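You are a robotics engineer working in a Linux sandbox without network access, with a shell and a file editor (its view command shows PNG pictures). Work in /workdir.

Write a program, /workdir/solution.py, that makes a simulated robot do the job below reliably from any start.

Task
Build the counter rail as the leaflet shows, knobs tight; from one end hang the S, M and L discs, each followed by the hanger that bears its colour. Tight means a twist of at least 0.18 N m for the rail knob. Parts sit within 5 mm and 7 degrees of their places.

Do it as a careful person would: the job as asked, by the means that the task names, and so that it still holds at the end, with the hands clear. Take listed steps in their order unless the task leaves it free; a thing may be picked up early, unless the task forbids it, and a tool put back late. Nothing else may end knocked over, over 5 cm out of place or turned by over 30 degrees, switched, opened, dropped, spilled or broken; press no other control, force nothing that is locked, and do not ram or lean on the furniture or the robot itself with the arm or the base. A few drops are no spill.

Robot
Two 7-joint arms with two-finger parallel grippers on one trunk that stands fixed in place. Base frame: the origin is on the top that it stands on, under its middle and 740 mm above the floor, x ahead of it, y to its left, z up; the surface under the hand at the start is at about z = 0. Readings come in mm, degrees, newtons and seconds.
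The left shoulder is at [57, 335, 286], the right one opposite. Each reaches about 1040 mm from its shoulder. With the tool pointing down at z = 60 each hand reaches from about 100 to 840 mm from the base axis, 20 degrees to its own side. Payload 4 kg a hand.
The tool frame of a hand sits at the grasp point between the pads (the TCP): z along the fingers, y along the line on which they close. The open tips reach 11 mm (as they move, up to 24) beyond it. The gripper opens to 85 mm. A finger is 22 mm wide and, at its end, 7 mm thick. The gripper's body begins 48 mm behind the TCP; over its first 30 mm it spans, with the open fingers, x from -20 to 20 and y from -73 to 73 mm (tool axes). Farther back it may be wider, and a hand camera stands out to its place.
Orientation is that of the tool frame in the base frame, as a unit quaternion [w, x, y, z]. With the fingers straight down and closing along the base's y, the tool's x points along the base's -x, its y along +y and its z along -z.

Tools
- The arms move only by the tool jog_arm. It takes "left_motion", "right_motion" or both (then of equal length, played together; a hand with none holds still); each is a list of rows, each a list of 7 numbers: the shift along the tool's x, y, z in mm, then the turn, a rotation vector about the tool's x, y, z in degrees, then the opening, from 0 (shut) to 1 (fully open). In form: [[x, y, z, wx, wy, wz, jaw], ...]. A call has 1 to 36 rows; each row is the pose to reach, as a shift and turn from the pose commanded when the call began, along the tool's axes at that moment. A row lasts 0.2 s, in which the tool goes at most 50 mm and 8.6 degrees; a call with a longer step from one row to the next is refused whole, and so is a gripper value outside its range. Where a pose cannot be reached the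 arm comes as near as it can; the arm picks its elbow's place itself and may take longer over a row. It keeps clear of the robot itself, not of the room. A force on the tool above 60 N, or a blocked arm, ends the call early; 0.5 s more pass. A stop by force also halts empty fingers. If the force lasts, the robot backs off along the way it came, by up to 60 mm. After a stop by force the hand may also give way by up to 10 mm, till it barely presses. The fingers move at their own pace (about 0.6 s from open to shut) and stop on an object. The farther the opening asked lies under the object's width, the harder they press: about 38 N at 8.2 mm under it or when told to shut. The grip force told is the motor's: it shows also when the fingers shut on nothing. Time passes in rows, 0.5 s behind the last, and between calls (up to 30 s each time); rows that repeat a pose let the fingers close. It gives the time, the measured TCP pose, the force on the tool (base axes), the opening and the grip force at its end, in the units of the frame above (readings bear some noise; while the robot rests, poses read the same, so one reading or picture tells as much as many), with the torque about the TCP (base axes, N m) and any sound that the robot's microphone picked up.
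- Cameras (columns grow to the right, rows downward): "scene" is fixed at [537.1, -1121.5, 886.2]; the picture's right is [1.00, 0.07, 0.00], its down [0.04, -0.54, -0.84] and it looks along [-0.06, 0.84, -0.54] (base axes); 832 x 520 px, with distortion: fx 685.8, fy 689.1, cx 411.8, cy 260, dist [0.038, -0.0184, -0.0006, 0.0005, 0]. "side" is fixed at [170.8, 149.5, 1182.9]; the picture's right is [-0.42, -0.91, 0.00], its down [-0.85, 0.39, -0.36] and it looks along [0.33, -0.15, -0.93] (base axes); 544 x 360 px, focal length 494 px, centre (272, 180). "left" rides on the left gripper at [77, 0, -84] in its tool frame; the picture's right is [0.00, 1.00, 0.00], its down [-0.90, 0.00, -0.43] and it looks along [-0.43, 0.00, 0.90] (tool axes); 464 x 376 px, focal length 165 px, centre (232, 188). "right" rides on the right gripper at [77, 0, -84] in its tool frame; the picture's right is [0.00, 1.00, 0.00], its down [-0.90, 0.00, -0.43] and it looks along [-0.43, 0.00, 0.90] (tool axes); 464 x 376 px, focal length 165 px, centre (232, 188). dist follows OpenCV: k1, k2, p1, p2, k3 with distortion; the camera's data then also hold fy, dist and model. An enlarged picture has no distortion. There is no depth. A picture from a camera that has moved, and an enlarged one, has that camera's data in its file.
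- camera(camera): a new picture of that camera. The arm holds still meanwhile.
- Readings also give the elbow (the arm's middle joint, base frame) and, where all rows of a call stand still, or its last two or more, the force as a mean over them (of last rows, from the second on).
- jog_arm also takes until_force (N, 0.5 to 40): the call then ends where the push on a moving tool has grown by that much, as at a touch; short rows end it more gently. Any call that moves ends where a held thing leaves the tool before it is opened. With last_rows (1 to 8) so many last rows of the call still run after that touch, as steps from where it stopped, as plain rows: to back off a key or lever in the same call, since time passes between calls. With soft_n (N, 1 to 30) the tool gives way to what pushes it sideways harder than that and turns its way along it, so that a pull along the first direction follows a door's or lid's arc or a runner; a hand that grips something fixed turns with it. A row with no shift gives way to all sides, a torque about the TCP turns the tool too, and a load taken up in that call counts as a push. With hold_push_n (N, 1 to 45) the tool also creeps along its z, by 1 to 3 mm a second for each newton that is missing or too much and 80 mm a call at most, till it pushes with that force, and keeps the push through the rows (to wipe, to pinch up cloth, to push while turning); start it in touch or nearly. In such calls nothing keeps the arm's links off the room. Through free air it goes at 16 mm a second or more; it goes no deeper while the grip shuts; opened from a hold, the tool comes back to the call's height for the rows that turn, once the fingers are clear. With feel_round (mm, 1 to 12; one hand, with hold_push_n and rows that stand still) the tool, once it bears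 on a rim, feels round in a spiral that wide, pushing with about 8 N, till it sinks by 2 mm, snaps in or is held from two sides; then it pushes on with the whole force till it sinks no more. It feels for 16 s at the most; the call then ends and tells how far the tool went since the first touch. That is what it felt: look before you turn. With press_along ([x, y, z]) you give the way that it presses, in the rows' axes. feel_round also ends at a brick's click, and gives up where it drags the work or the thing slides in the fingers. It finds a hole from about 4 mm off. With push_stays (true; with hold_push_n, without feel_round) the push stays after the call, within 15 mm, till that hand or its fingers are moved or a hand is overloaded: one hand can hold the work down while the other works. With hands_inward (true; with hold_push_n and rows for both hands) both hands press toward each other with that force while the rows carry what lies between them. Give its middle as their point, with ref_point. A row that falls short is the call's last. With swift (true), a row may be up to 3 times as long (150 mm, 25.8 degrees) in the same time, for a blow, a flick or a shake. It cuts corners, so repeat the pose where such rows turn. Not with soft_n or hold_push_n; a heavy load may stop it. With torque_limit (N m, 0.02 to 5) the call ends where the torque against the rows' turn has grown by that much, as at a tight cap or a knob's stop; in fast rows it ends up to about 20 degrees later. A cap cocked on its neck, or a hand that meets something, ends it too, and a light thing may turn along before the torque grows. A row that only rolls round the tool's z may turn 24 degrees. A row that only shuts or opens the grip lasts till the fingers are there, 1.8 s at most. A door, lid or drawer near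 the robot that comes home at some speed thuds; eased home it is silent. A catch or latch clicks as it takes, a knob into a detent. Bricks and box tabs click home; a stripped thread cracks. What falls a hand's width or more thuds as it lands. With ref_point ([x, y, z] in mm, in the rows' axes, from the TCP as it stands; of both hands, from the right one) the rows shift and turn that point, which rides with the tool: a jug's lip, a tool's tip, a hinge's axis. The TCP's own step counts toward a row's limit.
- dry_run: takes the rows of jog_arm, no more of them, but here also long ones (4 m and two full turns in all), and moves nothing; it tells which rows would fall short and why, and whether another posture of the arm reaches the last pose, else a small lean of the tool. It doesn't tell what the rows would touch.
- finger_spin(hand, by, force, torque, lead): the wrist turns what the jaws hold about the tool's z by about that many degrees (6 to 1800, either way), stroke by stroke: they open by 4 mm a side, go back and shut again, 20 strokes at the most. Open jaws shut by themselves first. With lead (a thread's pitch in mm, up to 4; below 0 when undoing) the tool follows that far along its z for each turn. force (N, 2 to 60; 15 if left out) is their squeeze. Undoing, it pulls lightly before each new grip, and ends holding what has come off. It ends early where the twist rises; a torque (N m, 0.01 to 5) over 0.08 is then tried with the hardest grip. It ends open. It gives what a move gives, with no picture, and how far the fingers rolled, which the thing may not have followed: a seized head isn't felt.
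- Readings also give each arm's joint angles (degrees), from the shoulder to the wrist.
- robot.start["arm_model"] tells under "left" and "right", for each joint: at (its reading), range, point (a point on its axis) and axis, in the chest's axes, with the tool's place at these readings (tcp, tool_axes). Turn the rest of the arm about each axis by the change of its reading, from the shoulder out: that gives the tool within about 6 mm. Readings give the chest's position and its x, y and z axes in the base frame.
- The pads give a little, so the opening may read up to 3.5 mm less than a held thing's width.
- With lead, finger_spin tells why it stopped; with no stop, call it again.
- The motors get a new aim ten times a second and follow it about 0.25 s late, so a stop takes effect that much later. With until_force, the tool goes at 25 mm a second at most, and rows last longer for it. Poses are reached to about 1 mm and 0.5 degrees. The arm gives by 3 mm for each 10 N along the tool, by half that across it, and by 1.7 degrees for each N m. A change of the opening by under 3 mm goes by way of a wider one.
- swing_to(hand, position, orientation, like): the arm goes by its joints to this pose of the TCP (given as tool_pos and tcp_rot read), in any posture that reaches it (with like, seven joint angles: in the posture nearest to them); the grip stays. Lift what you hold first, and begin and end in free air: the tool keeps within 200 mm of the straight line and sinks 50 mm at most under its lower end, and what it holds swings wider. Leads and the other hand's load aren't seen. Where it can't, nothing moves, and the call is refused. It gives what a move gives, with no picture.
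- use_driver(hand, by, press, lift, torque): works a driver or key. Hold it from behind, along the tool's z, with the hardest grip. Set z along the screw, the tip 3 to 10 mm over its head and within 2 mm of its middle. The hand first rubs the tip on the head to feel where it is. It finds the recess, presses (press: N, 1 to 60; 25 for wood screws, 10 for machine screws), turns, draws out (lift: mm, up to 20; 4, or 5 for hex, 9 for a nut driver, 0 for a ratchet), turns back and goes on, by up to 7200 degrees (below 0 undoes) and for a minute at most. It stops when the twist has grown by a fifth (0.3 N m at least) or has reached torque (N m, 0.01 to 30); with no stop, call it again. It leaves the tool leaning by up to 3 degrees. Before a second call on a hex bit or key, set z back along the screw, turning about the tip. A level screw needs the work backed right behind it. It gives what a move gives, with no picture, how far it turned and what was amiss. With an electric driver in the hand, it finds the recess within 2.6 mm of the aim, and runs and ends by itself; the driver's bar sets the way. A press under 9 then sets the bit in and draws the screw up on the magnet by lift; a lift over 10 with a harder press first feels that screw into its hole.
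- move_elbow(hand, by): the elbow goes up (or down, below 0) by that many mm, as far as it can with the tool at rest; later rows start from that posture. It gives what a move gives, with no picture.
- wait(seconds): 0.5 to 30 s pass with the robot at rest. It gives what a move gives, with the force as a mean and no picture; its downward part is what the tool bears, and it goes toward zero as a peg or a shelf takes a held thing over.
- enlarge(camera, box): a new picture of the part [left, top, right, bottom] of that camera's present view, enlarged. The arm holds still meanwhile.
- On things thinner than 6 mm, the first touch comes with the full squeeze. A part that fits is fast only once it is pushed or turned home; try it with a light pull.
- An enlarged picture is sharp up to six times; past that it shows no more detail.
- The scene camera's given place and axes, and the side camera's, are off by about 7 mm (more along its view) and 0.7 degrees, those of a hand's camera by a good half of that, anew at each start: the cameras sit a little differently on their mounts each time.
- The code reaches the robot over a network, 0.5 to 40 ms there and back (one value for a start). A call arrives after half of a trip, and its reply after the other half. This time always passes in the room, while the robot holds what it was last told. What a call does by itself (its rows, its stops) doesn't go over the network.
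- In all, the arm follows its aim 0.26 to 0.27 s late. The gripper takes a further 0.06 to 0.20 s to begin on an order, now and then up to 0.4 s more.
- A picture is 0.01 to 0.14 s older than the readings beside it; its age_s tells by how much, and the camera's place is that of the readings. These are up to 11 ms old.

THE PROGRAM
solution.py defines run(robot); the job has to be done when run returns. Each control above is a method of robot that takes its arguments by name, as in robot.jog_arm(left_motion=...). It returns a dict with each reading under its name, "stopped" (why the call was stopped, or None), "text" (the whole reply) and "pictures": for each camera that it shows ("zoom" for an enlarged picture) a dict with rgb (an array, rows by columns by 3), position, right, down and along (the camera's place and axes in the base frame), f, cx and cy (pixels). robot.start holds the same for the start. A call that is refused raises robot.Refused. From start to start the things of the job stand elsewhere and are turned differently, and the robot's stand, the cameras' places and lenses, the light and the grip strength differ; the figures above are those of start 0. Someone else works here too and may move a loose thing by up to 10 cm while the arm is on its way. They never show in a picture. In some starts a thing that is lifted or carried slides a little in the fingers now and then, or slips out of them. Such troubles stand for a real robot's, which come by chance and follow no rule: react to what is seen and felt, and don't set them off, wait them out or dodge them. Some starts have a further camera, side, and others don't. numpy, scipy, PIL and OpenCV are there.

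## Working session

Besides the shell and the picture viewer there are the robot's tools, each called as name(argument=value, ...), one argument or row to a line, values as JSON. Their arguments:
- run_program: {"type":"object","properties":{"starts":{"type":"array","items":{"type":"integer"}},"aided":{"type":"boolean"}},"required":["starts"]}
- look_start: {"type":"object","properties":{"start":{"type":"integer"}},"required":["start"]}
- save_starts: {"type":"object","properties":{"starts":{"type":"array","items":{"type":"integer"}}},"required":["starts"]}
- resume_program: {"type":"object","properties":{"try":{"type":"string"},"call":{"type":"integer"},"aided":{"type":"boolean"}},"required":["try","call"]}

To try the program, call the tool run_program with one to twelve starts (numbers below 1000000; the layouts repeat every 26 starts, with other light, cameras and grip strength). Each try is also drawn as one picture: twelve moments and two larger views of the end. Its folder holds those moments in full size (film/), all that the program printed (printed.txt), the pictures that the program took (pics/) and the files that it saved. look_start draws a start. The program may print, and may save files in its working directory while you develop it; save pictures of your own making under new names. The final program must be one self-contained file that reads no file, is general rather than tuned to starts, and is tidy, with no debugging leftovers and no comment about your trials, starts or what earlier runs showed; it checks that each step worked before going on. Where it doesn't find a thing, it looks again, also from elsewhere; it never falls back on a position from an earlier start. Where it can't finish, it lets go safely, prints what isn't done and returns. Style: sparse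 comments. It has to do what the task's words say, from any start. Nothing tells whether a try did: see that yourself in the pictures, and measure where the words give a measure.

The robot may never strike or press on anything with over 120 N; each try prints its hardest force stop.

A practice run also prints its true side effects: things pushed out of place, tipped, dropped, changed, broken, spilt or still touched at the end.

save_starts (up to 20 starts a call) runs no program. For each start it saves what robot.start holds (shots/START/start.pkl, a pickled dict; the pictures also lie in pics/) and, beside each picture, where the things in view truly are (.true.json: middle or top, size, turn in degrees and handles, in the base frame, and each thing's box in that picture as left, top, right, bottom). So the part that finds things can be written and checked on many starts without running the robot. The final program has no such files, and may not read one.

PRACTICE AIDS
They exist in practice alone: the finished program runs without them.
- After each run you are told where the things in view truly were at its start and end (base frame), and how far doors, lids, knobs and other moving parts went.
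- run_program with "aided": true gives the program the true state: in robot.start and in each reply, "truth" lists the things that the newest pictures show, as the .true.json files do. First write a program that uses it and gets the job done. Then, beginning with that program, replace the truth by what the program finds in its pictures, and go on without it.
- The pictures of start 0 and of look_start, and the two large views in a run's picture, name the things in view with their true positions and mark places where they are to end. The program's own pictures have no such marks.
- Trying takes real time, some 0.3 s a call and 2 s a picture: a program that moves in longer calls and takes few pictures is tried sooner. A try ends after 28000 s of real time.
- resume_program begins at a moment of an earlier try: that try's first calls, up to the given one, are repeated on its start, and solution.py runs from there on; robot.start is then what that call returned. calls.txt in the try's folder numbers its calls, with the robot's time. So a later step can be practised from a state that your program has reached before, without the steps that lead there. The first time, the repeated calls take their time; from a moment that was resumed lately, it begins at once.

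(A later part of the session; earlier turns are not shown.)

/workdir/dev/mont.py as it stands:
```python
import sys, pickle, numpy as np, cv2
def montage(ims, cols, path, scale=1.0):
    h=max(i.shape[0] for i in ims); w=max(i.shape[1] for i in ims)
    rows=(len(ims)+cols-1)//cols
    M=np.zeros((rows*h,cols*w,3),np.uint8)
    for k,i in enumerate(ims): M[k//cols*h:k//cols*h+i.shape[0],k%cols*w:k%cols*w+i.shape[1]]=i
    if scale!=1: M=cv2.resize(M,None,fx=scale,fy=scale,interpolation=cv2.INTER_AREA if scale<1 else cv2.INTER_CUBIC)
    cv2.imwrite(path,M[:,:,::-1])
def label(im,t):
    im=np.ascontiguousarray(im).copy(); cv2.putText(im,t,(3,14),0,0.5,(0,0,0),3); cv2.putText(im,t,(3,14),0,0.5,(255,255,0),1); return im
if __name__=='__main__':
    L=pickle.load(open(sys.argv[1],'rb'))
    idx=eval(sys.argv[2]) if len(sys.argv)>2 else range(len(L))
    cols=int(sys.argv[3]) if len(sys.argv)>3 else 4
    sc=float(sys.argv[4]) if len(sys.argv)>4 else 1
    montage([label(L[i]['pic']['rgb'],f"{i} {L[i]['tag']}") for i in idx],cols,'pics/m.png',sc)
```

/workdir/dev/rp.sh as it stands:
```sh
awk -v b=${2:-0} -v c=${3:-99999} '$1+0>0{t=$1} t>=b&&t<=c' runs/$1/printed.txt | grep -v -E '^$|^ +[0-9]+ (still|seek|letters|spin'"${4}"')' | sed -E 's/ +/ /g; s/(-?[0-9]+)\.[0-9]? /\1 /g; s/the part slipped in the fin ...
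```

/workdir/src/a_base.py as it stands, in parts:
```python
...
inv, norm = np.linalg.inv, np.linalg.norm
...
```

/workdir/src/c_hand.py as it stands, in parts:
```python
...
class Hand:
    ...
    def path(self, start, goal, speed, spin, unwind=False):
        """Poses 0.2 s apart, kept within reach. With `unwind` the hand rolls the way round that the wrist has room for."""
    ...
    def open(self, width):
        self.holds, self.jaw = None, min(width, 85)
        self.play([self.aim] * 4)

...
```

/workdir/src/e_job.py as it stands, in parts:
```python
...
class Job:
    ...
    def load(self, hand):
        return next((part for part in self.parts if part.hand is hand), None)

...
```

```bash
cd /workdir; for s in 102 104; do echo == $s; sh dev/rp.sh 037_start$s 380 99999 '|guess|elbow' | head -150; done
```

```text
== 102
 382 spot yellow disc [385 -19 47 -0 -0 -0 ] 0.71
 388 feel yellow disc [385 -20 98 0 -0 -0.1] 0.66
 391 FORCED DROP at [308 -9 158.3]
yellow disc: slip
 438 TRUTH None yellow size disc [352 126 19.9] yaw -90.00 tilt 62 152
 472 inspect yellow disc [352 127 20 52 44 -82.8] 0.66
 472 choose yellow disc left [352 131 28 130 -83 20.9] 76 30.00
 480 spot yellow disc [352 127 20 51 44 -82.7] 0.60
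 484 spot yellow disc [352 127 19 51 44 -82.8] 0.74
 490 feel yellow disc [351 127 65 51 45 -82.9] 0.50
 490 offer yellow disc left [-24 -24 339 122 -9 -74.4] [-49 -24 368 84 132 9.4]
 499 feel yellow disc [-34 -28 337 -17 128 -75.4] 0.53
 499 choose yellow disc right [-47 -25 368 -141 91 -34.2] 4 0.00
 506 spot yellow disc [-35 -28 337 -15 130 -75.7] 0.60
 510 spot yellow disc [-35 -28 337 -15 129 -75.7] 0.52
 524 feel yellow disc [-36 -29 338 -16 130 -74.9] 0.63
 524 offer yellow disc right [-24 -24 339 -118 -48 -85 ] [19 19 340 118 49 -85.2]
 534 feel yellow disc [-4 -3 329 -56 23 -40.7] 0.55
 534 choose yellow disc left [18 18 340 118 48 -85.5] 4 12.00
 539 spot yellow disc [-4 -3 329 -56 23 -40.5] 0.57
 543 spot yellow disc [-4 -3 329 -56 23 -40.5] 0.51
 555 feel yellow disc [-4 -4 329 -56 23 -40.3] 0.52
 566 feel yellow disc [-124 -0 262 -0 1 179.7] 0.66
 575 lower yellow disc [-124 -0 206 0 -0 179.8] 0 4.79
 579 spot yellow disc [-125 -0 201 0 -0 179.9] 0.62
 579 choose green disc left [274 -23 81 -123 124 6 ] 4 6.00
 589 spot green disc [275 -19 47 -0 -0 -0.1] 0.65
 593 spot green disc [275 -19 47 -0 -0 -0.3] 0.69
 599 feel green disc [275 -21 92 2 -0 -0.3] 0.69
 608 FORCED DROP at [171 -0 321.6]
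green disc: slip
 657 TRUTH None green size disc [230 54 34.9] yaw 2.00 tilt 53 210
 690 inspect green disc [231 54 34 0 -52 1.6] 0.59
 690 choose green disc left [236 54 41 169 2 -57.1] 76 20.00
 700 spot green disc [231 54 34 0 -52 1.5] 0.58
 704 spot green disc [231 54 34 0 -52 1.5] 0.50
 710 feel green disc [231 55 84 0 -54 1.5] 0.60
 710 offer green disc left [-24 -24 339 94 73 -120.1] [-39 -39 340 -53 71 12.2]
 723 feel green disc [-31 -32 339 29 12 43.5] 0.57
 723 choose green disc right [-39 -40 339 -54 72 12.3] 76 51.40
 734 spot green disc [-30 -31 340 29 12 42.3] 0.50
 739 spot green disc [-30 -31 340 29 12 42.4] 0.47
 752 feel green disc [-30 -31 340 29 12 42.2] 0.51
 752 offer green disc right [-24 -24 339 -88 67 26.3] [-19 -1 367 25 175 -31.8]
 756 feel green disc [-21 -13 334 9 33 65.7] 0.51
 756 choose green disc left [-19 -1 366 157 -23 0.4] 4 30.00
 762 spot green disc [-21 -13 334 9 33 66.5] 0.53
 766 spot green disc [-21 -13 334 9 33 66.5] 0.51
 780 feel green disc [-20 -14 334 10 34 66.5] 0.66
 786 feel green disc [-23 1 261 0 -0 -0.4] 0.62
 794 lower green disc [-24 0 205 0 -0 0 ] 0 3.61
 798 spot green disc [-25 -0 201 -0 0 0 ] 0.61
 798 choose red disc left [329 -19 80 -126 127 -0 ] 4 0.00
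 803 spot red disc [330 -19 47 0 -0 -0.2] 0.64
 808 spot red disc [330 -19 47 0 -0 -0.1] 0.64
 813 feel red disc [330 -20 97 0 -0 -0.2] 0.66
 822 feel red disc [75 -0 258 -0 -0 -0.4] 0.65
 830 lower red disc [75 -1 202 -0 0 0.1] 0 0.63
 834 spot red disc [74 -0 201 -0 0 0.3] 0.65
 834 choose yellow hanger left [-333 9 155 112 -112 25.6] 6 0.00
 840 spot yellow hanger [-332 -18 138 -0 1 -0 ] 0.67
 845 spot yellow hanger [-332 -19 138 -0 1 -0 ] 0.78
 851 feel yellow hanger [-331 -17 208 -0 1 0 ] 0.69
 860 feel yellow hanger [-74 89 335 38 -0 -0.1] 0.74
 867 feel yellow hanger [-75 18 273 34 -0 -0.1] 0.64
 871 FORCED DROP at [-74 3 246 ]
yellow hanger: slip
 920 TRUTH None small child hanger [-75 -4 138.9] yaw 9.00 tilt 5 290
 975 inspect yellow hanger [-76 0 191 -4 -0 9.1] 0.56
 975 choose yellow hanger right [-69 -86 120 -104 98 -4 ] 6 47.54
 996 spot yellow hanger [-75 0 191 -4 -0 8.9] 0.77
 1000 spot yellow hanger [-76 0 191 -4 -0 9 ] 0.69
 1005 feel yellow hanger [-76 0 205 -4 -0 9 ] 0.78
 1005 offer yellow hanger right [-24 -24 339 -67 103 -7.1] [-17 59 458 104 -141 23.8]
 1017 feel yellow hanger [71 40 325 -52 18 -51.7] 0.39
 1017 choose yellow hanger left [96 58 312 28 -98 33.2] 6 0.00
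 1036 SHORT left [165 134 351 55 -105 46.] [-72 46 -75 106 -30 48 107.]
yellow hanger: stopped in row 18 (left hand): the arm was blocked (upper arm on something outside); the comman
 1037 feel yellow hanger [74 47 314 -58 18 -51.6] 0.51
 1062 offer yellow hanger right [-81 31 399 -62 91 12.8] [30 145 396 44 -103 30.2]
 1069 feel yellow hanger [-44 -26 287 -123 55 -63.7] 0.30
 1069 put yellow hanger [38 -60 172 -42 17 -41.1] 69.37 68
yellow hanger: the yellow hanger is not seen in the hand
 1175 inspect yellow disc [-142 13 189 1 72 164.4] 0.02
 1200 inspect green disc [-25 -0 201 -0 0 0 ] 0.00
 1220 inspect red disc [86 3 203 172 -3 1.8] 0.04
 1220 TRUTH None rail upright [-116 118 114.9] yaw 1.00 tilt 15 344
 1220 TRUTH None rail upright [235 0 120.9] yaw -89.00 tilt 2 344
 1220 TRUTH None notched bar [59 71 201.9] yaw -21.00 tilt 8 344
 1220 TRUTH None yellow size disc [1 95 204.9] yaw 159.00 tilt 8 344
 1220 TRUTH None small child hanger [-71 -88 35.9] yaw -79.00 tilt 72 344
 1220 TRUTH None green size disc [35 80 198.9] yaw -28.00 tilt 8 344
 1220 TRUTH None red size disc [128 44 200.9] yaw -21.00 tilt 8 344
 1220 TRUTH None rail knob [-117 148 224.9] yaw 131.00 tilt 15 344
 1220 TRUTH None rail knob [235 263 13.9] yaw -23.00 tilt 90 344
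 1279 inspect green disc [14 41 185 -45 -172 15.1] 0.09
 1305 inspect red disc [128 44 200 -8 0 -21.4] 0.51
 1340 inspect yellow hanger [-81 -40 51 -49 -60 -67.3] 0.77
 1388 TRUTH None rail upright [-116 118 114.9] yaw 1.00 tilt 15 396
 1388 TRUTH None rail upright [235 0 120.9] yaw -89.00 tilt 2 396
 1388 TRUTH None notched bar [59 71 201.9] yaw -21.00 tilt 8 396
 1388 TRUTH None yellow size disc [1 95 204.9] yaw 159.00 tilt 8 396
 1388 TRUTH None small child hanger [-71 -88 35.9] yaw -79.00 tilt 72 396
 1388 TRUTH None green size disc [35 80 198.9] yaw -28.00 tilt 8 396
 1388 TRUTH None red size disc [128 44 200.9] yaw -21.00 tilt 8 396
 1388 TRUTH None rail knob [-117 148 224.9] yaw 131.00 tilt 15 396
 1388 TRUTH None rail knob [235 263 13.9] yaw -23.00 tilt 90 396
 1443 TRUTH None rail upright [-116 118 114.9] yaw 1.00 tilt 15 420
 1443 TRUTH None rail upright [235 0 120.9] yaw -89.00 tilt 2 420
 1443 TRUTH None notched bar [59 71 201.9] yaw -21.00 tilt 8 420
 1443 TRUTH None yellow size disc [1 95 204.9] yaw 159.00 tilt 8 420
 1443 TRUTH None small child hanger [-71 -88 35.9] yaw -79.00 tilt 72 420
 1443 TRUTH None green size disc [35 80 198.9] yaw -28.00 tilt 8 420
 1443 TRUTH None red size disc [128 44 200.9] yaw -21.00 tilt 8 420
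 1443 TRUTH None rail knob [-117 148 224.9] yaw 131.00 tilt 15 420
 1443 TRUTH None rail knob [235 263 13.9] yaw -23.00 tilt 90 420
 1480 inspect yellow disc [-1 65 211 154 15 -6.7] 0.09
 1494 SHORT left [364 512 263 168 45 -27.] [-19 46 67 71 -40 106 4.]
 1499 SHORT left [341 491 276 156 76 -32.] [-38 32 21 73 -20 96 -38.]
 1500 SHORT left [342 491 296 156 76 -31.] [-38 32 22 70 -19 99 -39.]
 1513 inspect yellow disc [213 381 46 -0 -0 -38 ] 0.00
 1536 SHORT left [362 492 376 161 61 -27.] [-39 32 23 54 -21 112 -31.]
 1538 SHORT left [336 464 376 141 97 -34.] [-35 29 28 62 -27 110 -57.]
 1558 inspect yellow disc [213 352 48 0 0 -37.9] 0.00
 1573 SHORT left [347 479 269 157 64 -29.] [-35 32 27 76 -24 94 -27.]
 1580 inspect yellow disc [192 329 46 0 -1 -12.2] 0.00
 1605 inspect green disc [14 41 185 164 -46 -2.6] 0.10
 1636 inspect green disc [236 285 47 2 -4 -33 ] 0.00
 1664 inspect green disc [246 299 47 -1 0 146.3] 0.00
GAVE UP yellow hanger searches
 1664 choose red disc left [130 49 233 97 -143 9.2] 4 0.00
 1669 spot red disc [129 44 199 -9 0 -21.7] 0.66
 1673 spot red disc [130 44 199 -9 0 -21.8] 0.65
 1679 feel red disc [130 43 246 -9 0 -22.1] 0.59
 1683 feel red disc [75 -0 262 1 -0 -0.2] 0.65
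 1692 lower red disc [76 -0 197 0 0 -0.2] 0 -4.86
 1696 spot red disc [76 -0 194 -3 0 -1.8] 0.07
red disc: the red disc is not where it was
 1742 TRUTH None rail upright [-116 118 114.9] yaw 1.00 tilt 15 476
 1742 TRUTH None rail upright [236 -0 120.9] yaw -89.00 tilt 2 476
 1742 TRUTH None notched bar [61 71 201.9] yaw -21.00 tilt 8 476
 1742 TRUTH None yellow size disc [6 93 204.9] yaw 158.00 tilt 8 476
 1742 TRUTH None small child hanger [-71 -88 35.9] yaw -79.00 tilt 72 476
 1742 TRUTH None green size disc [36 80 198.9] yaw -24.00 tilt 8 476
 1742 TRUTH None red size disc [75 0 77.9] yaw 0.00 tilt 0 476
 1742 TRUTH None rail knob [-116 147 225.9] yaw 131.00 tilt 15 476
 1742 TRUTH None rail knob [290 251 13.9] yaw 171.00 tilt 90 476
 1779 inspect red disc [75 0 77 -0 -0 -180 ] 0.61
 1779 choose red disc left [76 15 120 116 -116 20.4] 4 54.50
red disc: stopped in row 3 (left hand): the force on the tool passed its limit at 79 N (the readings are from 
== 104
 382 TRUTH None rail knob [207 -96 25 ] yaw 57.00 tilt 0 143
 426 inspect second knob [206 -97 25 0 0 -45 ] 0.68
 426 choose second knob left [206 -97 39 -151 96 0.4] 27.60 0
 430 spot second knob [206 -96 24 0 0 -45 ] 0.77
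 434 spot second knob [206 -96 24 0 0 -45 ] 0.68
 439 feel second knob [206 -97 55 0 0 -45 ] 0.72
 454 feel second knob [189 -0 253 0 -0 -86.2] 0.64
 458 lower second knob [190 0 235 0 -0 -86.2] 0 0.62
 463 spot second knob [190 0 234 -0 -0 -86.2] 0.76
 463 choose yellow disc left [385 -16 79 124 -124 6.8] 4 6.00
 472 spot yellow disc [384 -19 46 -0 0 180 ] 0.61
 476 spot yellow disc [384 -19 46 0 -0 -179.9] 0.69
 482 feel yellow disc [385 -19 97 -0 -0 179.7] 0.67
 486 FORCED DROP at [242 -2 237.8]
yellow disc: slip
 532 TRUTH None yellow size disc [225 -3 39 ] yaw -1.00 tilt 44 185
 571 inspect yellow disc [225 -4 38 0 -44 -0.4] 0.56
 571 choose yellow disc left [234 -4 46 168 -18 -26.1] 76 53.00
 580 spot yellow disc [224 -3 37 -2 -43 0.6] 0.40
 585 spot yellow disc [224 -3 37 -2 -43 0.6] 0.19
yellow disc: the yellow disc is not where it was
 634 TRUTH None yellow size disc [225 -3 39 ] yaw -1.00 tilt 44 216
 674 inspect yellow disc [225 -4 38 0 -44 -0.6] 0.57
 674 choose yellow disc left [234 -4 46 156 -34 -24.4] 76 58.00
 684 spot yellow disc [224 -3 37 -2 -43 0.6] 0.40
 689 spot yellow disc [223 -3 37 -2 -43 0.5] 0.17
yellow disc: the yellow disc is not where it was
GAVE UP yellow disc searches
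 689 choose green disc left [274 -23 81 -124 124 6.3] 4 6.00
 699 spot green disc [275 -19 47 -0 0 179.8] 0.62
 703 spot green disc [275 -19 47 -0 0 179.8] 0.63
 709 feel green disc [275 -19 97 -0 -0 179.5] 0.67
 722 feel green disc [-25 -0 262 -0 1 179.8] 0.61
 730 lower green disc [-24 -1 206 -0 0 179.8] 0 4.93
 734 spot green disc [-23 -0 201 -0 0 179.7] 0.64
 734 choose red disc left [329 -20 81 126 -127 -0.5] 4 0.00
 739 spot red disc [329 -19 47 0 -0 -0.2] 0.63
 744 spot red disc [330 -19 47 0 -0 -0 ] 0.65
 749 feel red disc [329 -19 97 0 -0 -0.5] 0.64
 755 FORCED DROP at [171 -0 317.6]
red disc: slip
 801 TRUTH None yellow size disc [225 -3 39 ] yaw 0.00 tilt 45 261
 801 TRUTH None red size disc [485 -65 2 ] yaw -46.00 tilt 90 261
 827 inspect red disc [485 -65 2 36 85 -36 ] 0.69
 827 choose red disc left [486 -66 18 151 -64 37.3] 76 59.40
 834 spot red disc [485 -65 2 34 86 -37.1] 0.74
 838 spot red disc [485 -65 1 34 86 -37 ] 0.74
red disc: the fingers closed to 0 mm, not to 76
 890 TRUTH None yellow size disc [225 -3 39 ] yaw 0.00 tilt 45 291
 890 TRUTH None red size disc [462 -101 2 ] yaw -49.00 tilt 90 291
 916 inspect red disc [461 -101 2 98 -44 98 ] 0.61
 916 choose red disc left [462 -102 18 149 -68 36.9] 76 59.40
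 924 spot red disc [461 -101 1 98 -43 98.2] 0.72
 929 spot red disc [461 -101 1 98 -43 98.3] 0.80
 934 feel red disc [461 -101 48 98 -43 98.1] 0.78
 934 offer red disc left [-24 -24 400 105 8 -56.1] [-46 -40 405 37 105 76.3]
 945 feel red disc [-39 -35 403 124 42 3.8] 0.61
 945 choose red disc right [-46 -40 404 -17 101 33 ] 76 40.00
 954 spot red disc [-39 -35 403 125 44 5.4] 0.58
 959 spot red disc [-39 -35 403 125 44 5.4] 0.57
 971 feel red disc [-38 -34 403 126 44 6.2] 0.57
 971 offer red disc right [-81 31 340 -133 -18 -33.3] [-55 48 354 132 -42 -47.8]
 985 feel red disc [-79 38 333 -32 32 66.9] 0.63
 985 choose red disc left [-56 48 354 132 -41 -48.1] 4 40.00
 991 spot red disc [-79 37 333 -32 31 66.5] 0.60
 996 spot red disc [-79 37 333 -32 31 66.3] 0.54
 1008 feel red disc [-78 38 333 -32 31 66.3] 0.53
 1019 feel red disc [74 -1 258 -0 -1 179.6] 0.58
 1027 lower red disc [75 -1 210 0 -0 -179.9] 0 7.87
 1031 spot red disc [75 -0 201 0 1 179.9] 0.63
 1031 choose yellow hanger left [-333 9 155 112 -112 25.5] 6 0.00
 1042 spot yellow hanger [-332 -20 139 -0 1 0 ] 0.71
 1047 spot yellow hanger [-332 -19 139 -0 1 0 ] 0.78
 1053 feel yellow hanger [-333 -19 210 -0 1 0.1] 0.67
 1063 feel yellow hanger [-75 89 335 38 0 -0.1] 0.73
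 1069 feel yellow hanger [-74 18 273 35 -0 0 ] 0.69
 1081 lower yellow hanger [-74 -1 192 -0 0 -0.1] 0 0.50
 1085 spot yellow hanger [-74 -0 191 2 0 0 ] 0.77
 1085 choose green hanger left [-388 9 155 112 -112 25.5] 6 0.00
 1091 spot green hanger [-387 -20 139 -0 1 0 ] 0.69
 1096 spot green hanger [-387 -19 138 -0 1 0 ] 0.78
 1102 feel green hanger [-387 -18 208 -0 1 0 ] 0.61
 1113 feel green hanger [24 87 337 37 -0 0.1] 0.73
 1118 FORCED DROP at [24 26 284.5]
green hanger: slip
 1166 TRUTH None yellow size disc [225 -3 39 ] yaw 0.00 tilt 45 379
 1166 TRUTH None small child hanger [-74 -3 139 ] yaw -1.00 tilt 5 379
 1166 TRUTH None medium child hanger [-42 89 31 ] yaw 97.00 tilt 101 379
 1225 inspect green hanger [-90 108 21 -34 -94 -2.5] 0.75
 1225 choose green hanger right [22 70 64 134 88 -13.2] 6 31.60
 1246 spot green hanger [-90 108 22 -34 -94 -2.6] 0.74
 1251 spot green hanger [-90 108 21 -34 -94 -2.6] 0.73
 1255 feel green hanger [-90 108 35 -34 -94 -3.1] 0.76
 1255 offer green hanger right [-24 -24 340 161 -45 45 ] [78 77 341 -85 -100 97.7]
green hanger: slip
 1317 TRUTH None yellow size disc [226 -4 39 ] yaw 0.00 tilt 46 421
 1317 TRUTH None small child hanger [-74 -3 139 ] yaw 0.00 tilt 5 421
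 1317 TRUTH None medium child hanger [-29 89 31 ] yaw 95.00 tilt 101 421
 1384 inspect green hanger [-74 112 21 -37 -93 -6.3] 0.76
 1384 choose green hanger right [-31 96 46 158 -43 -15.3] 14 18
 1401 SHORT right [-77 86 399 159 -41 -12.] [53 37 -10 40 16 118 -40.]
green hanger: right hand out of reach, approached as far as the arm can: row 21 (row 21: joint 6 at its end (1
 1401 choose green hanger right [5 104 39 -155 -68 29.9] 6 23.73
 1405 SHORT right [-90 91 400 -168 -47 21.] [48 36 -4 42 0 117 25.]
green hanger: right hand out of reach, approached as far as the arm can: row 13 (row 13: joint 6 at its end (1
 1405 choose green hanger right [-31 96 46 -44 -161 22.3] 14 18
 1407 SHORT right [-87 93 402 -157 -75 20.] [53 36 7 41 -4 118 48.]
green hanger: right hand out of reach, approached as far as the arm can: row 4 (row 4: joint 6 at its end (1 i
 1408 SHORT right [-92 92 411 -158 -75 19.] [52 34 3 41 -2 118 46.]
 1415 choose green hanger right [34 65 65 137 82 -13 ] 6 31.60
 1425 spot green hanger [-74 112 21 -37 -93 -6.4] 0.77
 1430 spot green hanger [-74 112 21 -37 -93 -6.5] 0.74
 1434 feel green hanger [-74 113 34 -37 -93 -6.9] 0.75
 1434 offer green hanger right [-24 -24 340 161 -46 45 ] [79 76 343 -85 -99 97.6]
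 1450 feel green hanger [67 64 317 73 102 120.2] 0.57
 1450 choose green hanger left [89 68 341 119 83 -103.3] 6 0.00
 1465 spot green hanger [66 63 315 75 102 117.5] 0.59
 1470 spot green hanger [66 63 315 75 102 117.5] 0.63
 1486 feel green hanger [66 63 314 74 102 117.5] 0.69
 1498 feel green hanger [24 88 336 38 0 0.1] 0.76
 1505 feel green hanger [24 17 272 35 -0 0 ] 0.79
 1517 lower green hanger [24 0 185 -0 -0 0 ] 0 -5.73
 1521 spot green hanger [20 -1 169 -0 1 -0 ] 0.36
green hanger: the green hanger is not where it was
GAVE UP green hanger steps
 1521 choose red hanger left [-279 9 155 112 -112 25.6] 6 0.00
 1527 spot red hanger [-282 -20 139 -0 -1 0.1] 0.57
 1532 spot red hanger [-282 -19 139 0 -1 0.1] 0.68
 1538 feel red hanger [-283 -20 210 -0 -1 0.1] 0.71
 1550 feel red hanger [124 85 348 -8 0 -0.4] 0.73
 1567 SHORT left [120 116 367 -113 112 25.] [27 37 8 48 8 118 28.]
 1567 FORCED DROP at [115 116 339.4]
 1567 SHORT left [119 116 366 -112 112 25.] [31 38 18 48 4 117 31.]
red hanger: left hand out of reach, approached as far as the arm can: row 1 (row 1: joint 6 at its end (1 is a
 1568 feel red hanger [119 102 344 6 -1 -0.3] 0.75
 1568 offer red hanger left [-24 -24 340 127 -51 -23.3] [-35 -89 305 -72 114 13.5]
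 1571 SHORT left [119 116 368 -113 112 25.] [34 38 25 48 0 118 34.]
red hanger: left hand out of reach, approached as far as the arm can: row 1 (row 1: joint 6 at its end (1 is a
 1572 feel red hanger [119 103 346 6 -1 -0.3] 0.75
 1572 offer red hanger left [-24 -24 340 127 -51 -23.3] [-36 -89 304 -72 114 13.5]
 1574 SHORT left [119 117 372 -113 112 24.] [36 38 31 49 -3 117 36.]
red hanger: left hand out of reach, approached as far as the arm can: row 1 (row 1: joint 6 at its end (1 is a
 1575 SHORT left [118 117 377 -112 113 23.] [35 37 27 48 -0 117 35.]
red hanger: swing_to was refused: it found no way there; nothing moved
 1576 feel red hanger [118 103 354 4 -1 -0.8] 0.74
 1576 offer red hanger left [-24 -24 340 127 -51 -23.3] [-35 -90 305 -72 114 13.5]
 1579 SHORT left [118 117 380 -113 113 22.] [36 37 30 48 -1 117 36.]
red hanger: left hand out of reach, approached as far as the arm can: row 1 (row 1: joint 6 at its end (1 is a
 1580 feel red hanger [117 103 357 4 -1 -0.8] 0.74
 1580 offer red hanger left [-24 -24 340 127 -51 -23.3] [-35 -89 305 -72 114 13.6]
```

```bash
cd /workdir; for s in 105 106; do echo == $s; sh dev/rp.sh 037_start$s 380 99999 '|guess|elbow|TRUTH|spot' | head -110; done; echo 107;  sh dev/rp.sh 037_start107 380 99999 '|guess|elbow|spot|choose|feel|lower'
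```

```text
== 105
 387 feel second knob [303 -155 56 -0 -0 -45 ] 0.75
 387 put second knob [209 -100 24 0 0 -104.8] 16.02 68
 397 choose second knob left [210 -99 39 -151 96 0.2] 27.60 0
 416 feel second knob [208 -98 55 0 0 -104.4] 0.72
 431 feel second knob [190 -0 253 0 0 -86.1] 0.66
 435 lower second knob [189 -0 235 0 -0 -86.1] 0 0.81
 440 choose yellow disc left [385 -16 80 124 -124 7.2] 4 6.00
 459 feel yellow disc [385 -20 100 0 -0 -0.4] 0.68
 462 FORCED DROP at [350 -16 132.9]
yellow disc: slip
 539 inspect yellow disc [358 -16 48 -0 -0 -0.5] 0.50
 539 choose yellow disc left [358 -15 81 126 -127 0.4] 4 0.00
 553 feel yellow disc [358 -16 98 -0 -1 -1 ] 0.61
 564 feel yellow disc [-124 0 261 0 -0 -0.1] 0.68
 572 lower yellow disc [-125 -0 207 0 -0 -0.2] 0 5.44
 577 choose green disc left [274 -23 81 -123 124 6 ] 4 6.00
 598 feel green disc [275 -20 97 0 -0 -0.6] 0.69
 606 FORCED DROP at [223 13 272.7]
green disc: slip
 696 inspect green disc [230 1 47 -0 -0 -3.8] 0.51
 696 choose green disc left [232 18 76 114 107 -30.7] 4 30.00
 719 feel green disc [231 2 98 0 0 -4 ] 0.53
 735 feel green disc [-24 -0 262 0 0 -0.5] 0.61
 743 lower green disc [-25 -0 208 0 0 0 ] 0 6.43
 747 choose red disc left [329 -19 81 -127 126 -0.6] 4 0.00
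 767 feel red disc [330 -20 97 -0 -1 179.5] 0.66
 776 feel red disc [74 -0 261 -0 1 180 ] 0.64
 784 lower red disc [75 -1 205 -0 0 180 ] 0 3.71
 788 choose yellow hanger left [-333 9 155 112 -112 25.4] 6 0.00
 806 feel yellow hanger [-333 -18 210 -0 1 -0 ] 0.68
 816 feel yellow hanger [-72 89 336 38 -0 -0 ] 0.74
 822 feel yellow hanger [-74 18 274 35 0 -0.1] 0.63
 834 lower yellow hanger [-74 -0 192 -0 0 -0.1] 0 0.52
 839 choose green hanger left [-388 9 155 112 -112 25.5] 6 0.00
 858 feel green hanger [-387 -19 208 -0 1 0 ] 0.63
 865 FORCED DROP at [-230 100 335.1]
green hanger: slip
 988 inspect green hanger [-147 180 26 -4 82 -1.8] 0.31
 1025 SHORT left [390 425 420 -120 119 -60.] [6 7 68 95 -44 66 117.]
 1033 SHORT left [-291 157 422 -65 149 9.] [84 27 14 54 -0 118 18.]
 1066 inspect green hanger [-196 172 114 -57 -7 -168.6] 0.23
 1115 inspect green hanger [-275 195 138 -5 -1 3.2] 0.26
 1156 SHORT left [-378 211 491 115 118 9.] [112 22 27 48 5 117 140.]
 1157 SHORT left [-373 210 492 107 126 8.] [114 22 32 48 3 117 134.]
 1180 SHORT right [-231 338 398 151 -56 -4.] [94 33 10 48 1 118 -80.]
 1212 inspect green hanger [-255 197 128 -14 8 3.5] 0.23
 1320 SHORT left [-441 284 482 148 -50 6.] [95 6 -26 73 25 91 -126.]
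 1326 SHORT left [-360 202 485 -141 103 5.] [60 25 -47 48 15 117 -71.]
 1356 inspect green hanger [-149 168 6 -8 94 -0.5] 0.73
 1356 choose green hanger right [-214 137 35 116 -127 2.5] 6 45.33
 1373 feel green hanger [-149 170 76 -9 94 -0.5] 0.63
 1373 offer green hanger right [-24 -24 339 -103 87 -5.7] [26 47 397 126 -52 -20.4]
 1390 feel green hanger [26 18 378 5 50 32.1] 0.69
 1390 choose green hanger left [25 45 397 126 -52 -20.4] 6 0.00
 1418 feel green hanger [25 17 379 5 49 31.6] 0.72
 1427 feel green hanger [25 90 337 37 0 0.1] 0.72
 1434 feel green hanger [26 19 273 35 0 0.2] 0.65
 1446 lower green hanger [25 0 192 0 0 -0 ] 0 0.53
 1450 choose red hanger left [-279 9 155 112 -112 25.5] 6 0.00
 1468 feel red hanger [-279 -21 210 -0 0 -0 ] 0.77
 1476 FORCED DROP at [-91 99 335.6]
red hanger: slip
 1572 SHORT left [-326 326 497 -106 136 -15.] [64 10 -52 66 16 118 -52.]
 1606 inspect red hanger [-33 218 40 1 103 29.6] 0.20
 1613 SHORT right [-246 369 447 159 21 4.] [109 31 20 44 8 118 -28.]
 1614 SHORT right [-246 368 450 159 21 4.] [115 32 35 44 1 118 -23.]
 1615 SHORT right [-247 368 452 159 21 4.] [115 31 35 44 1 117 -24.]
 1616 SHORT right [-247 368 455 159 20 4.] [115 31 35 43 1 118 -23.]
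 1617 SHORT right [-250 367 460 160 21 5.] [115 30 33 43 3 118 -24.]
 1632 SHORT right [-89 117 431 -161 62 23.] [36 36 -30 38 3 117 -58.]
 1635 SHORT right [-137 240 435 166 -36 -8.] [78 31 15 41 -3 117 -46.]
 1671 inspect red hanger [-164 247 141 15 7 -169.5] 0.05
 1776 SHORT left [96 422 337 98 -105 -1.] [-34 5 19 108 -21 99 104.]
 1814 SHORT right [-254 333 484 103 125 -13.] [111 24 23 47 10 118 61.]
 1814 inspect red hanger [-107 237 6 -35 87 28 ] 0.76
 1814 choose red hanger right [-160 109 39 74 161 -6.3] 6 68.60
red hanger: the fingers closed to 0 mm, not to 6
GAVE UP red hanger searches
The rail is built and hung.
RSS 405 CPU 295
END 1843 [] 
== 106
 384 feel yellow disc [385 -19 97 0 -1 -0.8] 0.68
 395 feel yellow disc [-125 -0 262 0 0 0.1] 0.70
 403 lower yellow disc [-124 -0 206 0 0 0.1] 0 3.96
 407 choose green disc left [274 -23 81 -124 124 6.3] 4 6.00
 426 feel green disc [275 -20 97 -0 -0 179.5] 0.70
 437 FORCED DROP at [72 -0 287.3]
green disc: slip
 517 inspect green disc [103 -0 208 -0 -0 180 ] 0.48
 517 choose green disc left [103 -0 242 -127 127 0 ] 4 0.00
 529 feel green disc [104 -1 222 -0 2 179.3] 0.62
 536 feel green disc [-25 -1 262 -0 -1 179.9] 0.67
 544 lower green disc [-25 -1 207 0 -0 180 ] 0 5.56
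 549 choose red disc left [330 -19 80 126 -127 -0.9] 4 0.00
 566 feel red disc [330 -19 97 0 -0 -0.5] 0.68
 569 FORCED DROP at [280 -10 197.8]
red disc: slip
 650 inspect red disc [290 -11 47 -0 -0 -0.2] 0.51
 650 choose red disc left [290 -11 81 126 -127 0.5] 4 0.00
 667 feel red disc [290 -11 98 0 -0 -1 ] 0.68
 677 feel red disc [74 -0 262 -0 0 -0.2] 0.67
 685 lower red disc [74 -0 206 -0 -0 -0.2] 0 4.56
 689 choose yellow hanger left [-333 9 155 112 -112 25.4] 6 0.00
 706 feel yellow hanger [-333 -23 211 -0 1 0 ] 0.68
 715 feel yellow hanger [-75 92 335 38 -0 -0.1] 0.72
 718 FORCED DROP at [-75 51 317.5]
yellow hanger: slip
 832 inspect yellow hanger [-205 85 21 -16 -98 15.4] 0.77
 832 choose yellow hanger right [-156 91 42 159 -0 12.7] 14 0
 874 feel yellow hanger [-205 85 91 -16 -98 15.5] 0.70
 874 offer yellow hanger right [-24 -24 339 -107 110 -28.1] [8 41 345 61 127 -108.5]
 888 feel yellow hanger [-25 21 344 -26 -70 -97.8] 0.68
 888 choose yellow hanger left [60 -49 354 122 -37 3.6] 6 47.54
 897 choose yellow hanger left [59 -50 356 125 -36 4 ] 6 47.54
 921 feel yellow hanger [-28 18 350 -23 -68 -97.7] 0.70
 921 offer yellow hanger left [-81 31 339 130 54 -72.6] [-128 -16 412 -130 -54 -72.5]
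 929 feel yellow hanger [-102 9 449 -29 12 -43.8] 0.54
 929 choose yellow hanger right [-129 -17 412 -129 -53 -73 ] 14 0
 965 feel yellow hanger [-97 14 447 -28 11 -44.2] 0.57
 965 offer yellow hanger right [-81 31 339 -121 -31 -49.6] [-15 75 367 60 -101 -4.6]
 969 feel yellow hanger [-38 52 366 -17 39 -34.7] 0.57
 969 choose yellow hanger left [-15 76 365 60 -100 -4.4] 6 0.00
 999 feel yellow hanger [-38 51 369 -17 39 -33.9] 0.60
 1005 feel yellow hanger [-74 91 336 38 0 0.2] 0.73
 1012 feel yellow hanger [-75 18 274 34 0 -0.1] 0.75
 1024 lower yellow hanger [-74 0 187 -0 -0 -0.1] 0 -4.34
yellow hanger: the yellow hanger is not where it was
 1098 inspect yellow disc [-109 -3 194 -48 -5 2 ] 0.02
 1122 inspect green disc [-18 -4 199 -2 105 -144.5] 0.01
 1143 inspect red disc [68 -8 203 -166 -12 -2.4] 0.09
 1190 inspect red disc [82 -47 200 -0 11 -157.5] 0.49
 1220 inspect yellow hanger [-204 4 53 -0 -85 -0.1] 0.77
 1315 inspect yellow disc [-43 -203 47 2 0 -155 ] 0.00
 1362 inspect yellow disc [-40 -166 43 -151 -33 9.1] 0.03
GAVE UP yellow hanger searches
 1420 choose red disc left [82 -49 233 -147 99 1.9] 4 6.00
 1444 feel red disc [82 -47 246 0 12 -158.1] 0.69
 1448 feel red disc [75 -1 261 -0 -0 -179.9] 0.66
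 1456 lower red disc [75 -0 197 -0 -0 -179.9] 0 -4.51
red disc: the red disc is not where it was
GAVE UP red disc searches
 1504 choose yellow hanger right [-114 79 60 -151 -93 5.9] 6 47.54
 1535 feel yellow hanger [-204 5 66 -0 -85 -0.2] 0.80
 1535 offer yellow hanger right [-81 31 339 -148 62 -9.8] [-89 146 353 -49 -119 83.2]
 1551 feel yellow hanger [-120 142 344 -64 -53 -98.8] 0.69
 1551 choose yellow hanger left [-89 146 353 -49 -119 82.8] 6 0.00
 1576 feel yellow hanger [-121 142 344 -63 -54 -98.6] 0.70
 1588 feel yellow hanger [-75 88 335 38 -0 0 ] 0.74
 1595 feel yellow hanger [-75 18 273 35 0 -0.1] 0.77
 1607 lower yellow hanger [-75 -0 187 0 -0 -0.1] 0 -4.48
yellow hanger: the yellow hanger is not where it was
GAVE UP yellow hanger steps
 1611 choose green hanger left [-389 9 154 112 -112 25.5] 6 0.00
 1628 feel green hanger [-388 -18 208 -0 1 0 ] 0.62
 1637 FORCED DROP at [-191 99 335.2]
green hanger: slip
 1744 inspect green hanger [-89 179 18 30 121 27 ] 0.72
 1744 choose green hanger right [-191 154 97 -116 -97 -25 ] 6 10.00
 1776 feel green hanger [-87 178 88 30 121 27 ] 0.69
 1776 offer green hanger right [-24 -24 399 -109 -133 -51.8] [106 49 392 98 -24 -50.6]
 1789 feel green hanger [99 17 382 3 93 29.1] 0.71
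 1789 choose green hanger left [107 48 391 98 -25 -50.8] 6 0.00
 1816 feel green hanger [99 17 382 3 94 29.3] 0.71
 1824 feel green hanger [25 88 338 37 -0 -0 ] 0.76
 1830 feel green hanger [25 18 274 35 0 -0.1] 0.77
 1843 lower green hanger [24 -0 186 -0 -0 -0.1] 0 -5.23
green hanger: the green hanger is not where it was
 1956 inspect green hanger [-105 1 53 -0 -85 -0 ] 0.47
 1956 choose green hanger right [-15 -85 60 148 -97 -5.8] 6 52.98
green hanger: the fingers met something
 1982 choose green hanger right [-14 87 61 -148 -97 5.9] 6 52.98
 2005 feel green hanger [-104 0 123 0 -85 -0 ] 0.74
 2005 offer green hanger right [-81 31 339 -149 59 -10 ] [-99 151 350 -49 -119 83 ]
 2019 feel green hanger [-133 149 340 -63 -49 -96.6] 0.49
 2019 choose green hanger left [-101 153 348 105 -39 -34.2] 6 0.00
green hanger: the green hanger is not where it was
 2029 feel green hanger [-123 156 305 -64 -64 -106.4] 0.34
 2051 offer green hanger right [-24 -24 399 -146 88 -35.4] [16 87 348 -95 -93 91.6]
 2054 feel green hanger [-25 98 353 -81 -63 -118.1] 0.54
 2054 choose green hanger left [4 93 367 85 -70 -31.3] 6 0.00
green hanger: the green hanger is not where it was
 2066 feel green hanger [-13 92 331 -83 -76 -123.8] 0.34
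 2089 offer green hanger right [-24 -24 399 -147 87 -35.8] [15 88 348 -95 -93 91.8]
 2091 feel green hanger [-25 97 353 -81 -62 -117.7] 0.56
 2091 choose green hanger left [4 92 367 -80 -99 84.6] 6 0.00
green hanger: the green hanger is not where it was
GAVE UP green hanger steps
Stopped, as steps.
 2097 put green hanger [-21 -21 79 -56 -74 -96.2] 24.09 68
Not done: green hanger, red hanger
RSS 404 CPU 394
107
 440 put second knob [270 -99 24 0 -0 155.1] 16.01 68
 510 FORCED DROP at [151 -0 318.9]
yellow disc: slip
 557 TRUTH None yellow size disc [143 -0 208.5] yaw 0.00 tilt 0 199
 588 inspect yellow disc [144 -0 208 -0 0 179.8] 0.44
 690 FORCED DROP at [297 -13 118.9]
red disc: slip
 738 TRUTH None red size disc [265 -57 31.5] yaw -97.00 tilt 107 250
 770 inspect red disc [265 -57 32 44 -97 -2.3] 0.67
 792 offer red disc left [-0 -0 399 108 12 -52.3] [-18 -14 401 42 107 71.7]
 834 offer red disc right [-0 -0 339 145 68 27.6] [31 13 340 -82 -97 88.2]
 970 FORCED DROP at [25 89 333.6]
green hanger: slip
 1019 TRUTH None medium child hanger [76 174 68.5] yaw 113.00 tilt 97 335
 1070 inspect green hanger [126 186 62 15 96 32 ] 0.71
 1104 offer green hanger right [-0 -0 339 100 141 30 ] [120 71 374 103 -43 -29 ]
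red hanger: slip
 1247 TRUTH None large child hanger [-281 -4 85.5] yaw 0.00 tilt 1 415
 1288 SHORT left [-332 60 159 -45 162 -9.] [84 42 0 74 12 70 15.]
 1288 inspect red hanger [-282 -5 138 0 -1 -0.2] 0.67
 1312 FORCED DROP at [-281 -4 239.2]
red hanger: slip
 1362 TRUTH None large child hanger [-279 -6 85.5] yaw 0.00 tilt 0 455
 1405 SHORT left [-331 56 161 -47 162 -9.] [95 43 21 74 -2 70 25.]
 1405 inspect red hanger [-279 -6 138 0 0 0.1] 0.66
The rail is built and hung.
RSS 357 CPU 231
END 1468 [] 
```

```bash
cd /workdir; cat dev/off2.py; cat > dev/when.py <<'E'
import pickle,sys,numpy as np
np.set_printoptions(suppress=True, precision=0, linewidth=200)
d=pickle.load(open(f'runs/{sys.argv[1]}/files/log.pkl','rb')) if __import__('os').path.exists(f'runs/{sys.argv[1]}/files/log.pkl') else pickle.load(open(f'runs/{sys.argv[1]}/log.pkl','rb'))
F=np.linalg.inv(d['foot']); last={}
for n,e in enumerate(d['log']):
    for t in e['truth'] or []:
        if any(k in t['name'] for k in sys.argv[2].split(',')):
            c=(F@[*t['centre'],1])[:3]
            if t['name'] not in last or np.linalg.norm(c-last[t['name']][0])>2:
                print(n,round(e['t']),t['name'],c,t['yaw'],t['tilt'],'prev seen',last.get(t['name'],(0,0))[1])
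            last[t['name']]=(c,round(e['t']))
E
for s in 102 104 106 100; do echo $s; python dev/when.py 037_start$s "notched,foot" | tail -7; done
```

```text
import pickle, sys, time
sys.path.insert(0,'/workdir/dev')
from mont import montage,label
for _f in ('a_base','b_shapes','b_sight','b_survey','c_hand','d_parts','e_job'): exec(compile(open(f'/workdir/src/{_f}.py').read(),_f,'exec'))
np.set_printoptions(suppress=True,precision=1,linewidth=220)
class Fake:
    def __init__(s,name): s.name=name; s.mount=np.eye(4); s.balance=np.ones(3); s.T=shift(0,0,3000); s.w=85.
    def pose(s): return s.T
    def read(s,k): return s.T[:3,3] if k=='tool_pos' else s.w
class Log:
        d=pickle.load(open(f'/workdir/runs/{path}/log.pkl','rb')); s.path,s.states=path,d.get('states'); s.log,s.notes,s.F=d['log'],d['notes'],d['foot']
        s.H={n:Fake(n) for n in('left','right')}
        for n,h in s.H.items(): h.mount,h.balance=d['mounts'][n]
    def __getitem__(s,i):
        e=s.log[i]
        for n,h in s.H.items(): h.T,h.w=e['tools'][n]
        pic=dict(e['pic'])
        if 'at' in e:
            f=open(f'/workdir/runs/{s.path}/pics.bin','rb'); f.seek(e['at']); pic['rgb']=pickle.load(f)
        return View(pic,list(s.H.values()),s.H.get(e['hand']))
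    def loc(s,T): return between(np.eye(4),inv(s.F)@T)
    def truth(s,i,name): return [(apply(inv(s.F),t['centre']).round(1),t['yaw'],t['tilt']) for t in s.log[i]['truth'] or [] if name in t['name']]
SH={'upright':UPRIGHT,'bar':BAR,'knob':KNOB,**{c+' disc':disc_shape(c) for c in('yellow','green','red')},**{c+' hanger':hanger_shape(c,w) for c,w in(('yellow',107),('green',122),('red',137))}}
def shape_of(name): return SH.get(name) or SH[name.split()[-1]]
def draw(view,items,text='',reach=0.8):
    im=np.clip(view.rgb(),0,255).astype(np.uint8).copy()
    for shape,pose in items:
        r=view.match(shape,pose,reach)
        for (u,v),q in zip(view.project(r[:,:3]),r):
            good=q[8]*np.exp(-(q[6]/(0.45+0.8*q[7]))**2)>.4
            cv2.circle(im,(int(u*16-8),int(v*16-8)),16,(0,255,255) if good else (255,0,255),-1,cv2.LINE_AA,4)
    return label(im,text)
def note(*a): pass
102
578 2032 notched bar [40. 32. 60.] 77.0 61 prev seen 2018
582 2051 notched bar [43. 36. 58.] 78.0 61 prev seen 2032
586 2070 notched bar [46. 45. 55.] 81.0 60 prev seen 2051
590 2090 notched bar [48. 46. 55.] 81.0 60 prev seen 2070
594 2097 notched bar [50. 45. 55.] 81.0 61 prev seen 2090
602 2108 notched bar [49. 45. 53.] 81.0 62 prev seen 2100
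606 2116 notched bar [48. 42. 45.] 83.0 89 prev seen 2108
104
0 0 rail foot [-0. -0. 26.] 45.0 0 prev seen 0
104 206 notched bar [  -0. -130.   66.] 45.0 0 prev seen 201
109 214 notched bar [ -0.  -0. 243.] 45.0 1 prev seen 206
114 226 notched bar [ -0.  -0. 205.] 45.0 0 prev seen 214
463 1450 notched bar [-198.  -88.   53.] -19.0 79 prev seen 1434
497 1538 notched bar [-199.  -79.   71.] -20.0 86 prev seen 1532
501 1550 notched bar [-214.  -18.   52.] -41.0 80 prev seen 1538
106
639 1931 rail foot [ 1. -5. 39.] 45.0 14 prev seen 1892
641 1939 notched bar [  30. -106.  202.] 77.0 9 prev seen 1931
641 1939 rail foot [ 0. -0. 26.] 45.0 0 prev seen 1931
645 1956 notched bar [  38. -132.  199.] 79.0 16 prev seen 1950
645 1956 rail foot [ 0. -2. 31.] 45.0 5 prev seen 1950
647 1980 notched bar [  45. -126.  196.] 85.0 9 prev seen 1956
647 1980 rail foot [ 0. -0. 26.] 45.0 0 prev seen 1956
100
183 477 notched bar [  0.   0. 205.] 45.0 0 prev seen 473
236 689 notched bar [-10.  -1. 205.] 44.0 0 prev seen 677
236 689 rail foot [-9. -0. 26.] 44.0 0 prev seen 677
427 1402 notched bar [ -6.   2. 377.] 50.0 16 prev seen 1387
429 1409 notched bar [-10.  -1. 379.] 53.0 12 prev seen 1402
431 1412 notched bar [ -8.  -5. 374.] 52.0 15 prev seen 1409
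435 1434 notched bar [-10.  -3. 374.] 48.0 18 prev seen 1423
```

```bash
cd /workdir; for s in 102 104 106; do echo $s; python dev/when.py 037_start$s "notched,foot" | awk '$2>300' | head -4; done; grep -n -E "^ +(83[0-9]|8[4-9][0-9]|9[0-9][0-9]) " runs/037_start106/printed.txt | head -30 | cut -c1-200; ls runs/037_start106
```

```text
102
332 1017 notched bar [ 93.  -5. 288.] 14.0 32 prev seen 1005
332 1017 rail foot [46. -8. 47.] 44.0 24 prev seen 1005
336 1037 notched bar [ 91.  -4. 287.] 15.0 31 prev seen 1017
340 1069 notched bar [101.   8. 294.] 10.0 31 prev seen 1037
104
463 1450 notched bar [-198.  -88.   53.] -19.0 79 prev seen 1434
497 1538 notched bar [-199.  -79.   71.] -20.0 86 prev seen 1532
501 1550 notched bar [-214.  -18.   52.] -41.0 80 prev seen 1538
106
296 888 notched bar [ 15. -76. 202.] 67.0 8 prev seen 874
639 1931 notched bar [  21. -128.  194.] 67.0 24 prev seen 1892
639 1931 rail foot [ 1. -5. 39.] 45.0 14 prev seen 1892
641 1939 notched bar [  30. -106.  202.] 77.0 9 prev seen 1931
124:   832 inspect yellow hanger [-205.2   85.8   21.5  -16.4  -98.    15.4] 0.77 pics 278-285
125:   832 choose  yellow hanger right [-156.9   91.2   42.2  159.7   -0.9   12.7] 14 0
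126:   862 spot    yellow hanger [-205.1   86.1   22.5  -16.4  -97.9   15.3] 0.74 pics 286-289
127:   868 spot    yellow hanger [-204.8   86.1   22.3  -16.5  -97.7   15.3] 0.71 pics 290-291
128:   874 feel    yellow hanger [-205.    85.4   91.9  -16.4  -98.    15.5] 0.70 pics 292-295 -0.10 16.00
129:   874 offer   yellow hanger right [ -24.8  -24.9  339.9 -107.6  110.6  -28.1] [   8.7   41.5  345.4   61.   127.6 -108.5]
130:   888 feel    yellow hanger [-25.   21.7 344.3 -26.3 -70.3 -97.8] 0.68 pics 296-299 -0.90 15.80
131:   888 choose  yellow hanger left [ 60.7 -49.2 354.1 122.3 -37.8   3.6] 6 47.54
132:   897 spot    yellow hanger [-28.1  18.4 348.8 -23.3 -68.2 -97.8] 0.68 pics 300-303
133:   897 choose  yellow hanger left [ 59.7 -50.3 356.  125.3 -36.5   4. ] 6 47.54
134:   901 spot    yellow hanger [-28.1  18.3 349.  -23.3 -68.1 -97.7] 0.72 pics 304-307
135:   906 spot    yellow hanger [-28.3  18.2 349.1 -23.3 -68.1 -97.6] 0.71 pics 308-311
136:   921 feel    yellow hanger [-28.   18.  350.2 -23.3 -68.4 -97.7] 0.70 pics 312-315 0.80 5.40
137:   921 offer   yellow hanger left [-81.4  31.7 339.9 130.2  54.  -72.6] [-128.5  -16.1  412.  -130.2  -54.   -72.5]
138:   929 feel    yellow hanger [-102.2    9.9  449.1  -29.5   12.3  -43.8] 0.54 pics 316-319 0.10 5.40
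139:   929 choose  yellow hanger right [-129.2  -17.1  412.6 -129.7  -53.7  -73. ] 14 0
140:   948 spot    yellow hanger [-101.3   11.4  449.   -30.2   12.3  -43.9] 0.66 pics 320-323
141:   952 spot    yellow hanger [-101.1   10.5  448.1  -30.2   12.3  -44. ] 0.59 pics 324-327
142:   965 feel    yellow hanger [-97.2  14.7 447.  -28.5  11.8 -44.2] 0.57 pics 328-331 -1.00 16.00
143:   965 offer   yellow hanger right [ -81.4   31.7  339.9 -121.2  -31.   -49.6] [ -15.    75.2  367.9   60.4 -101.5   -4.6]
144:   969 feel    yellow hanger [-38.5  52.8 366.5 -17.8  39.7 -34.7] 0.57 pics 332-335 -0.10 16.00
145:   969 choose  yellow hanger left [ -15.4   76.8  365.1   60.1 -100.8   -4.4] 6 0.00
146:   981 spot    yellow hanger [-38.9  52.3 367.6 -18.3  40.  -33.9] 0.60 pics 336-339
147:   986 spot    yellow hanger [-38.9  52.4 367.7 -18.4  39.9 -33.9] 0.57 pics 340-343
148:   999 feel    yellow hanger [-38.7  51.6 369.8 -17.9  39.8 -33.9] 0.60 pics 344-347 0.50 5.90
calls.txt
film
film.png
log.pkl
pics
pics.bin
printed.txt
solution.py
```

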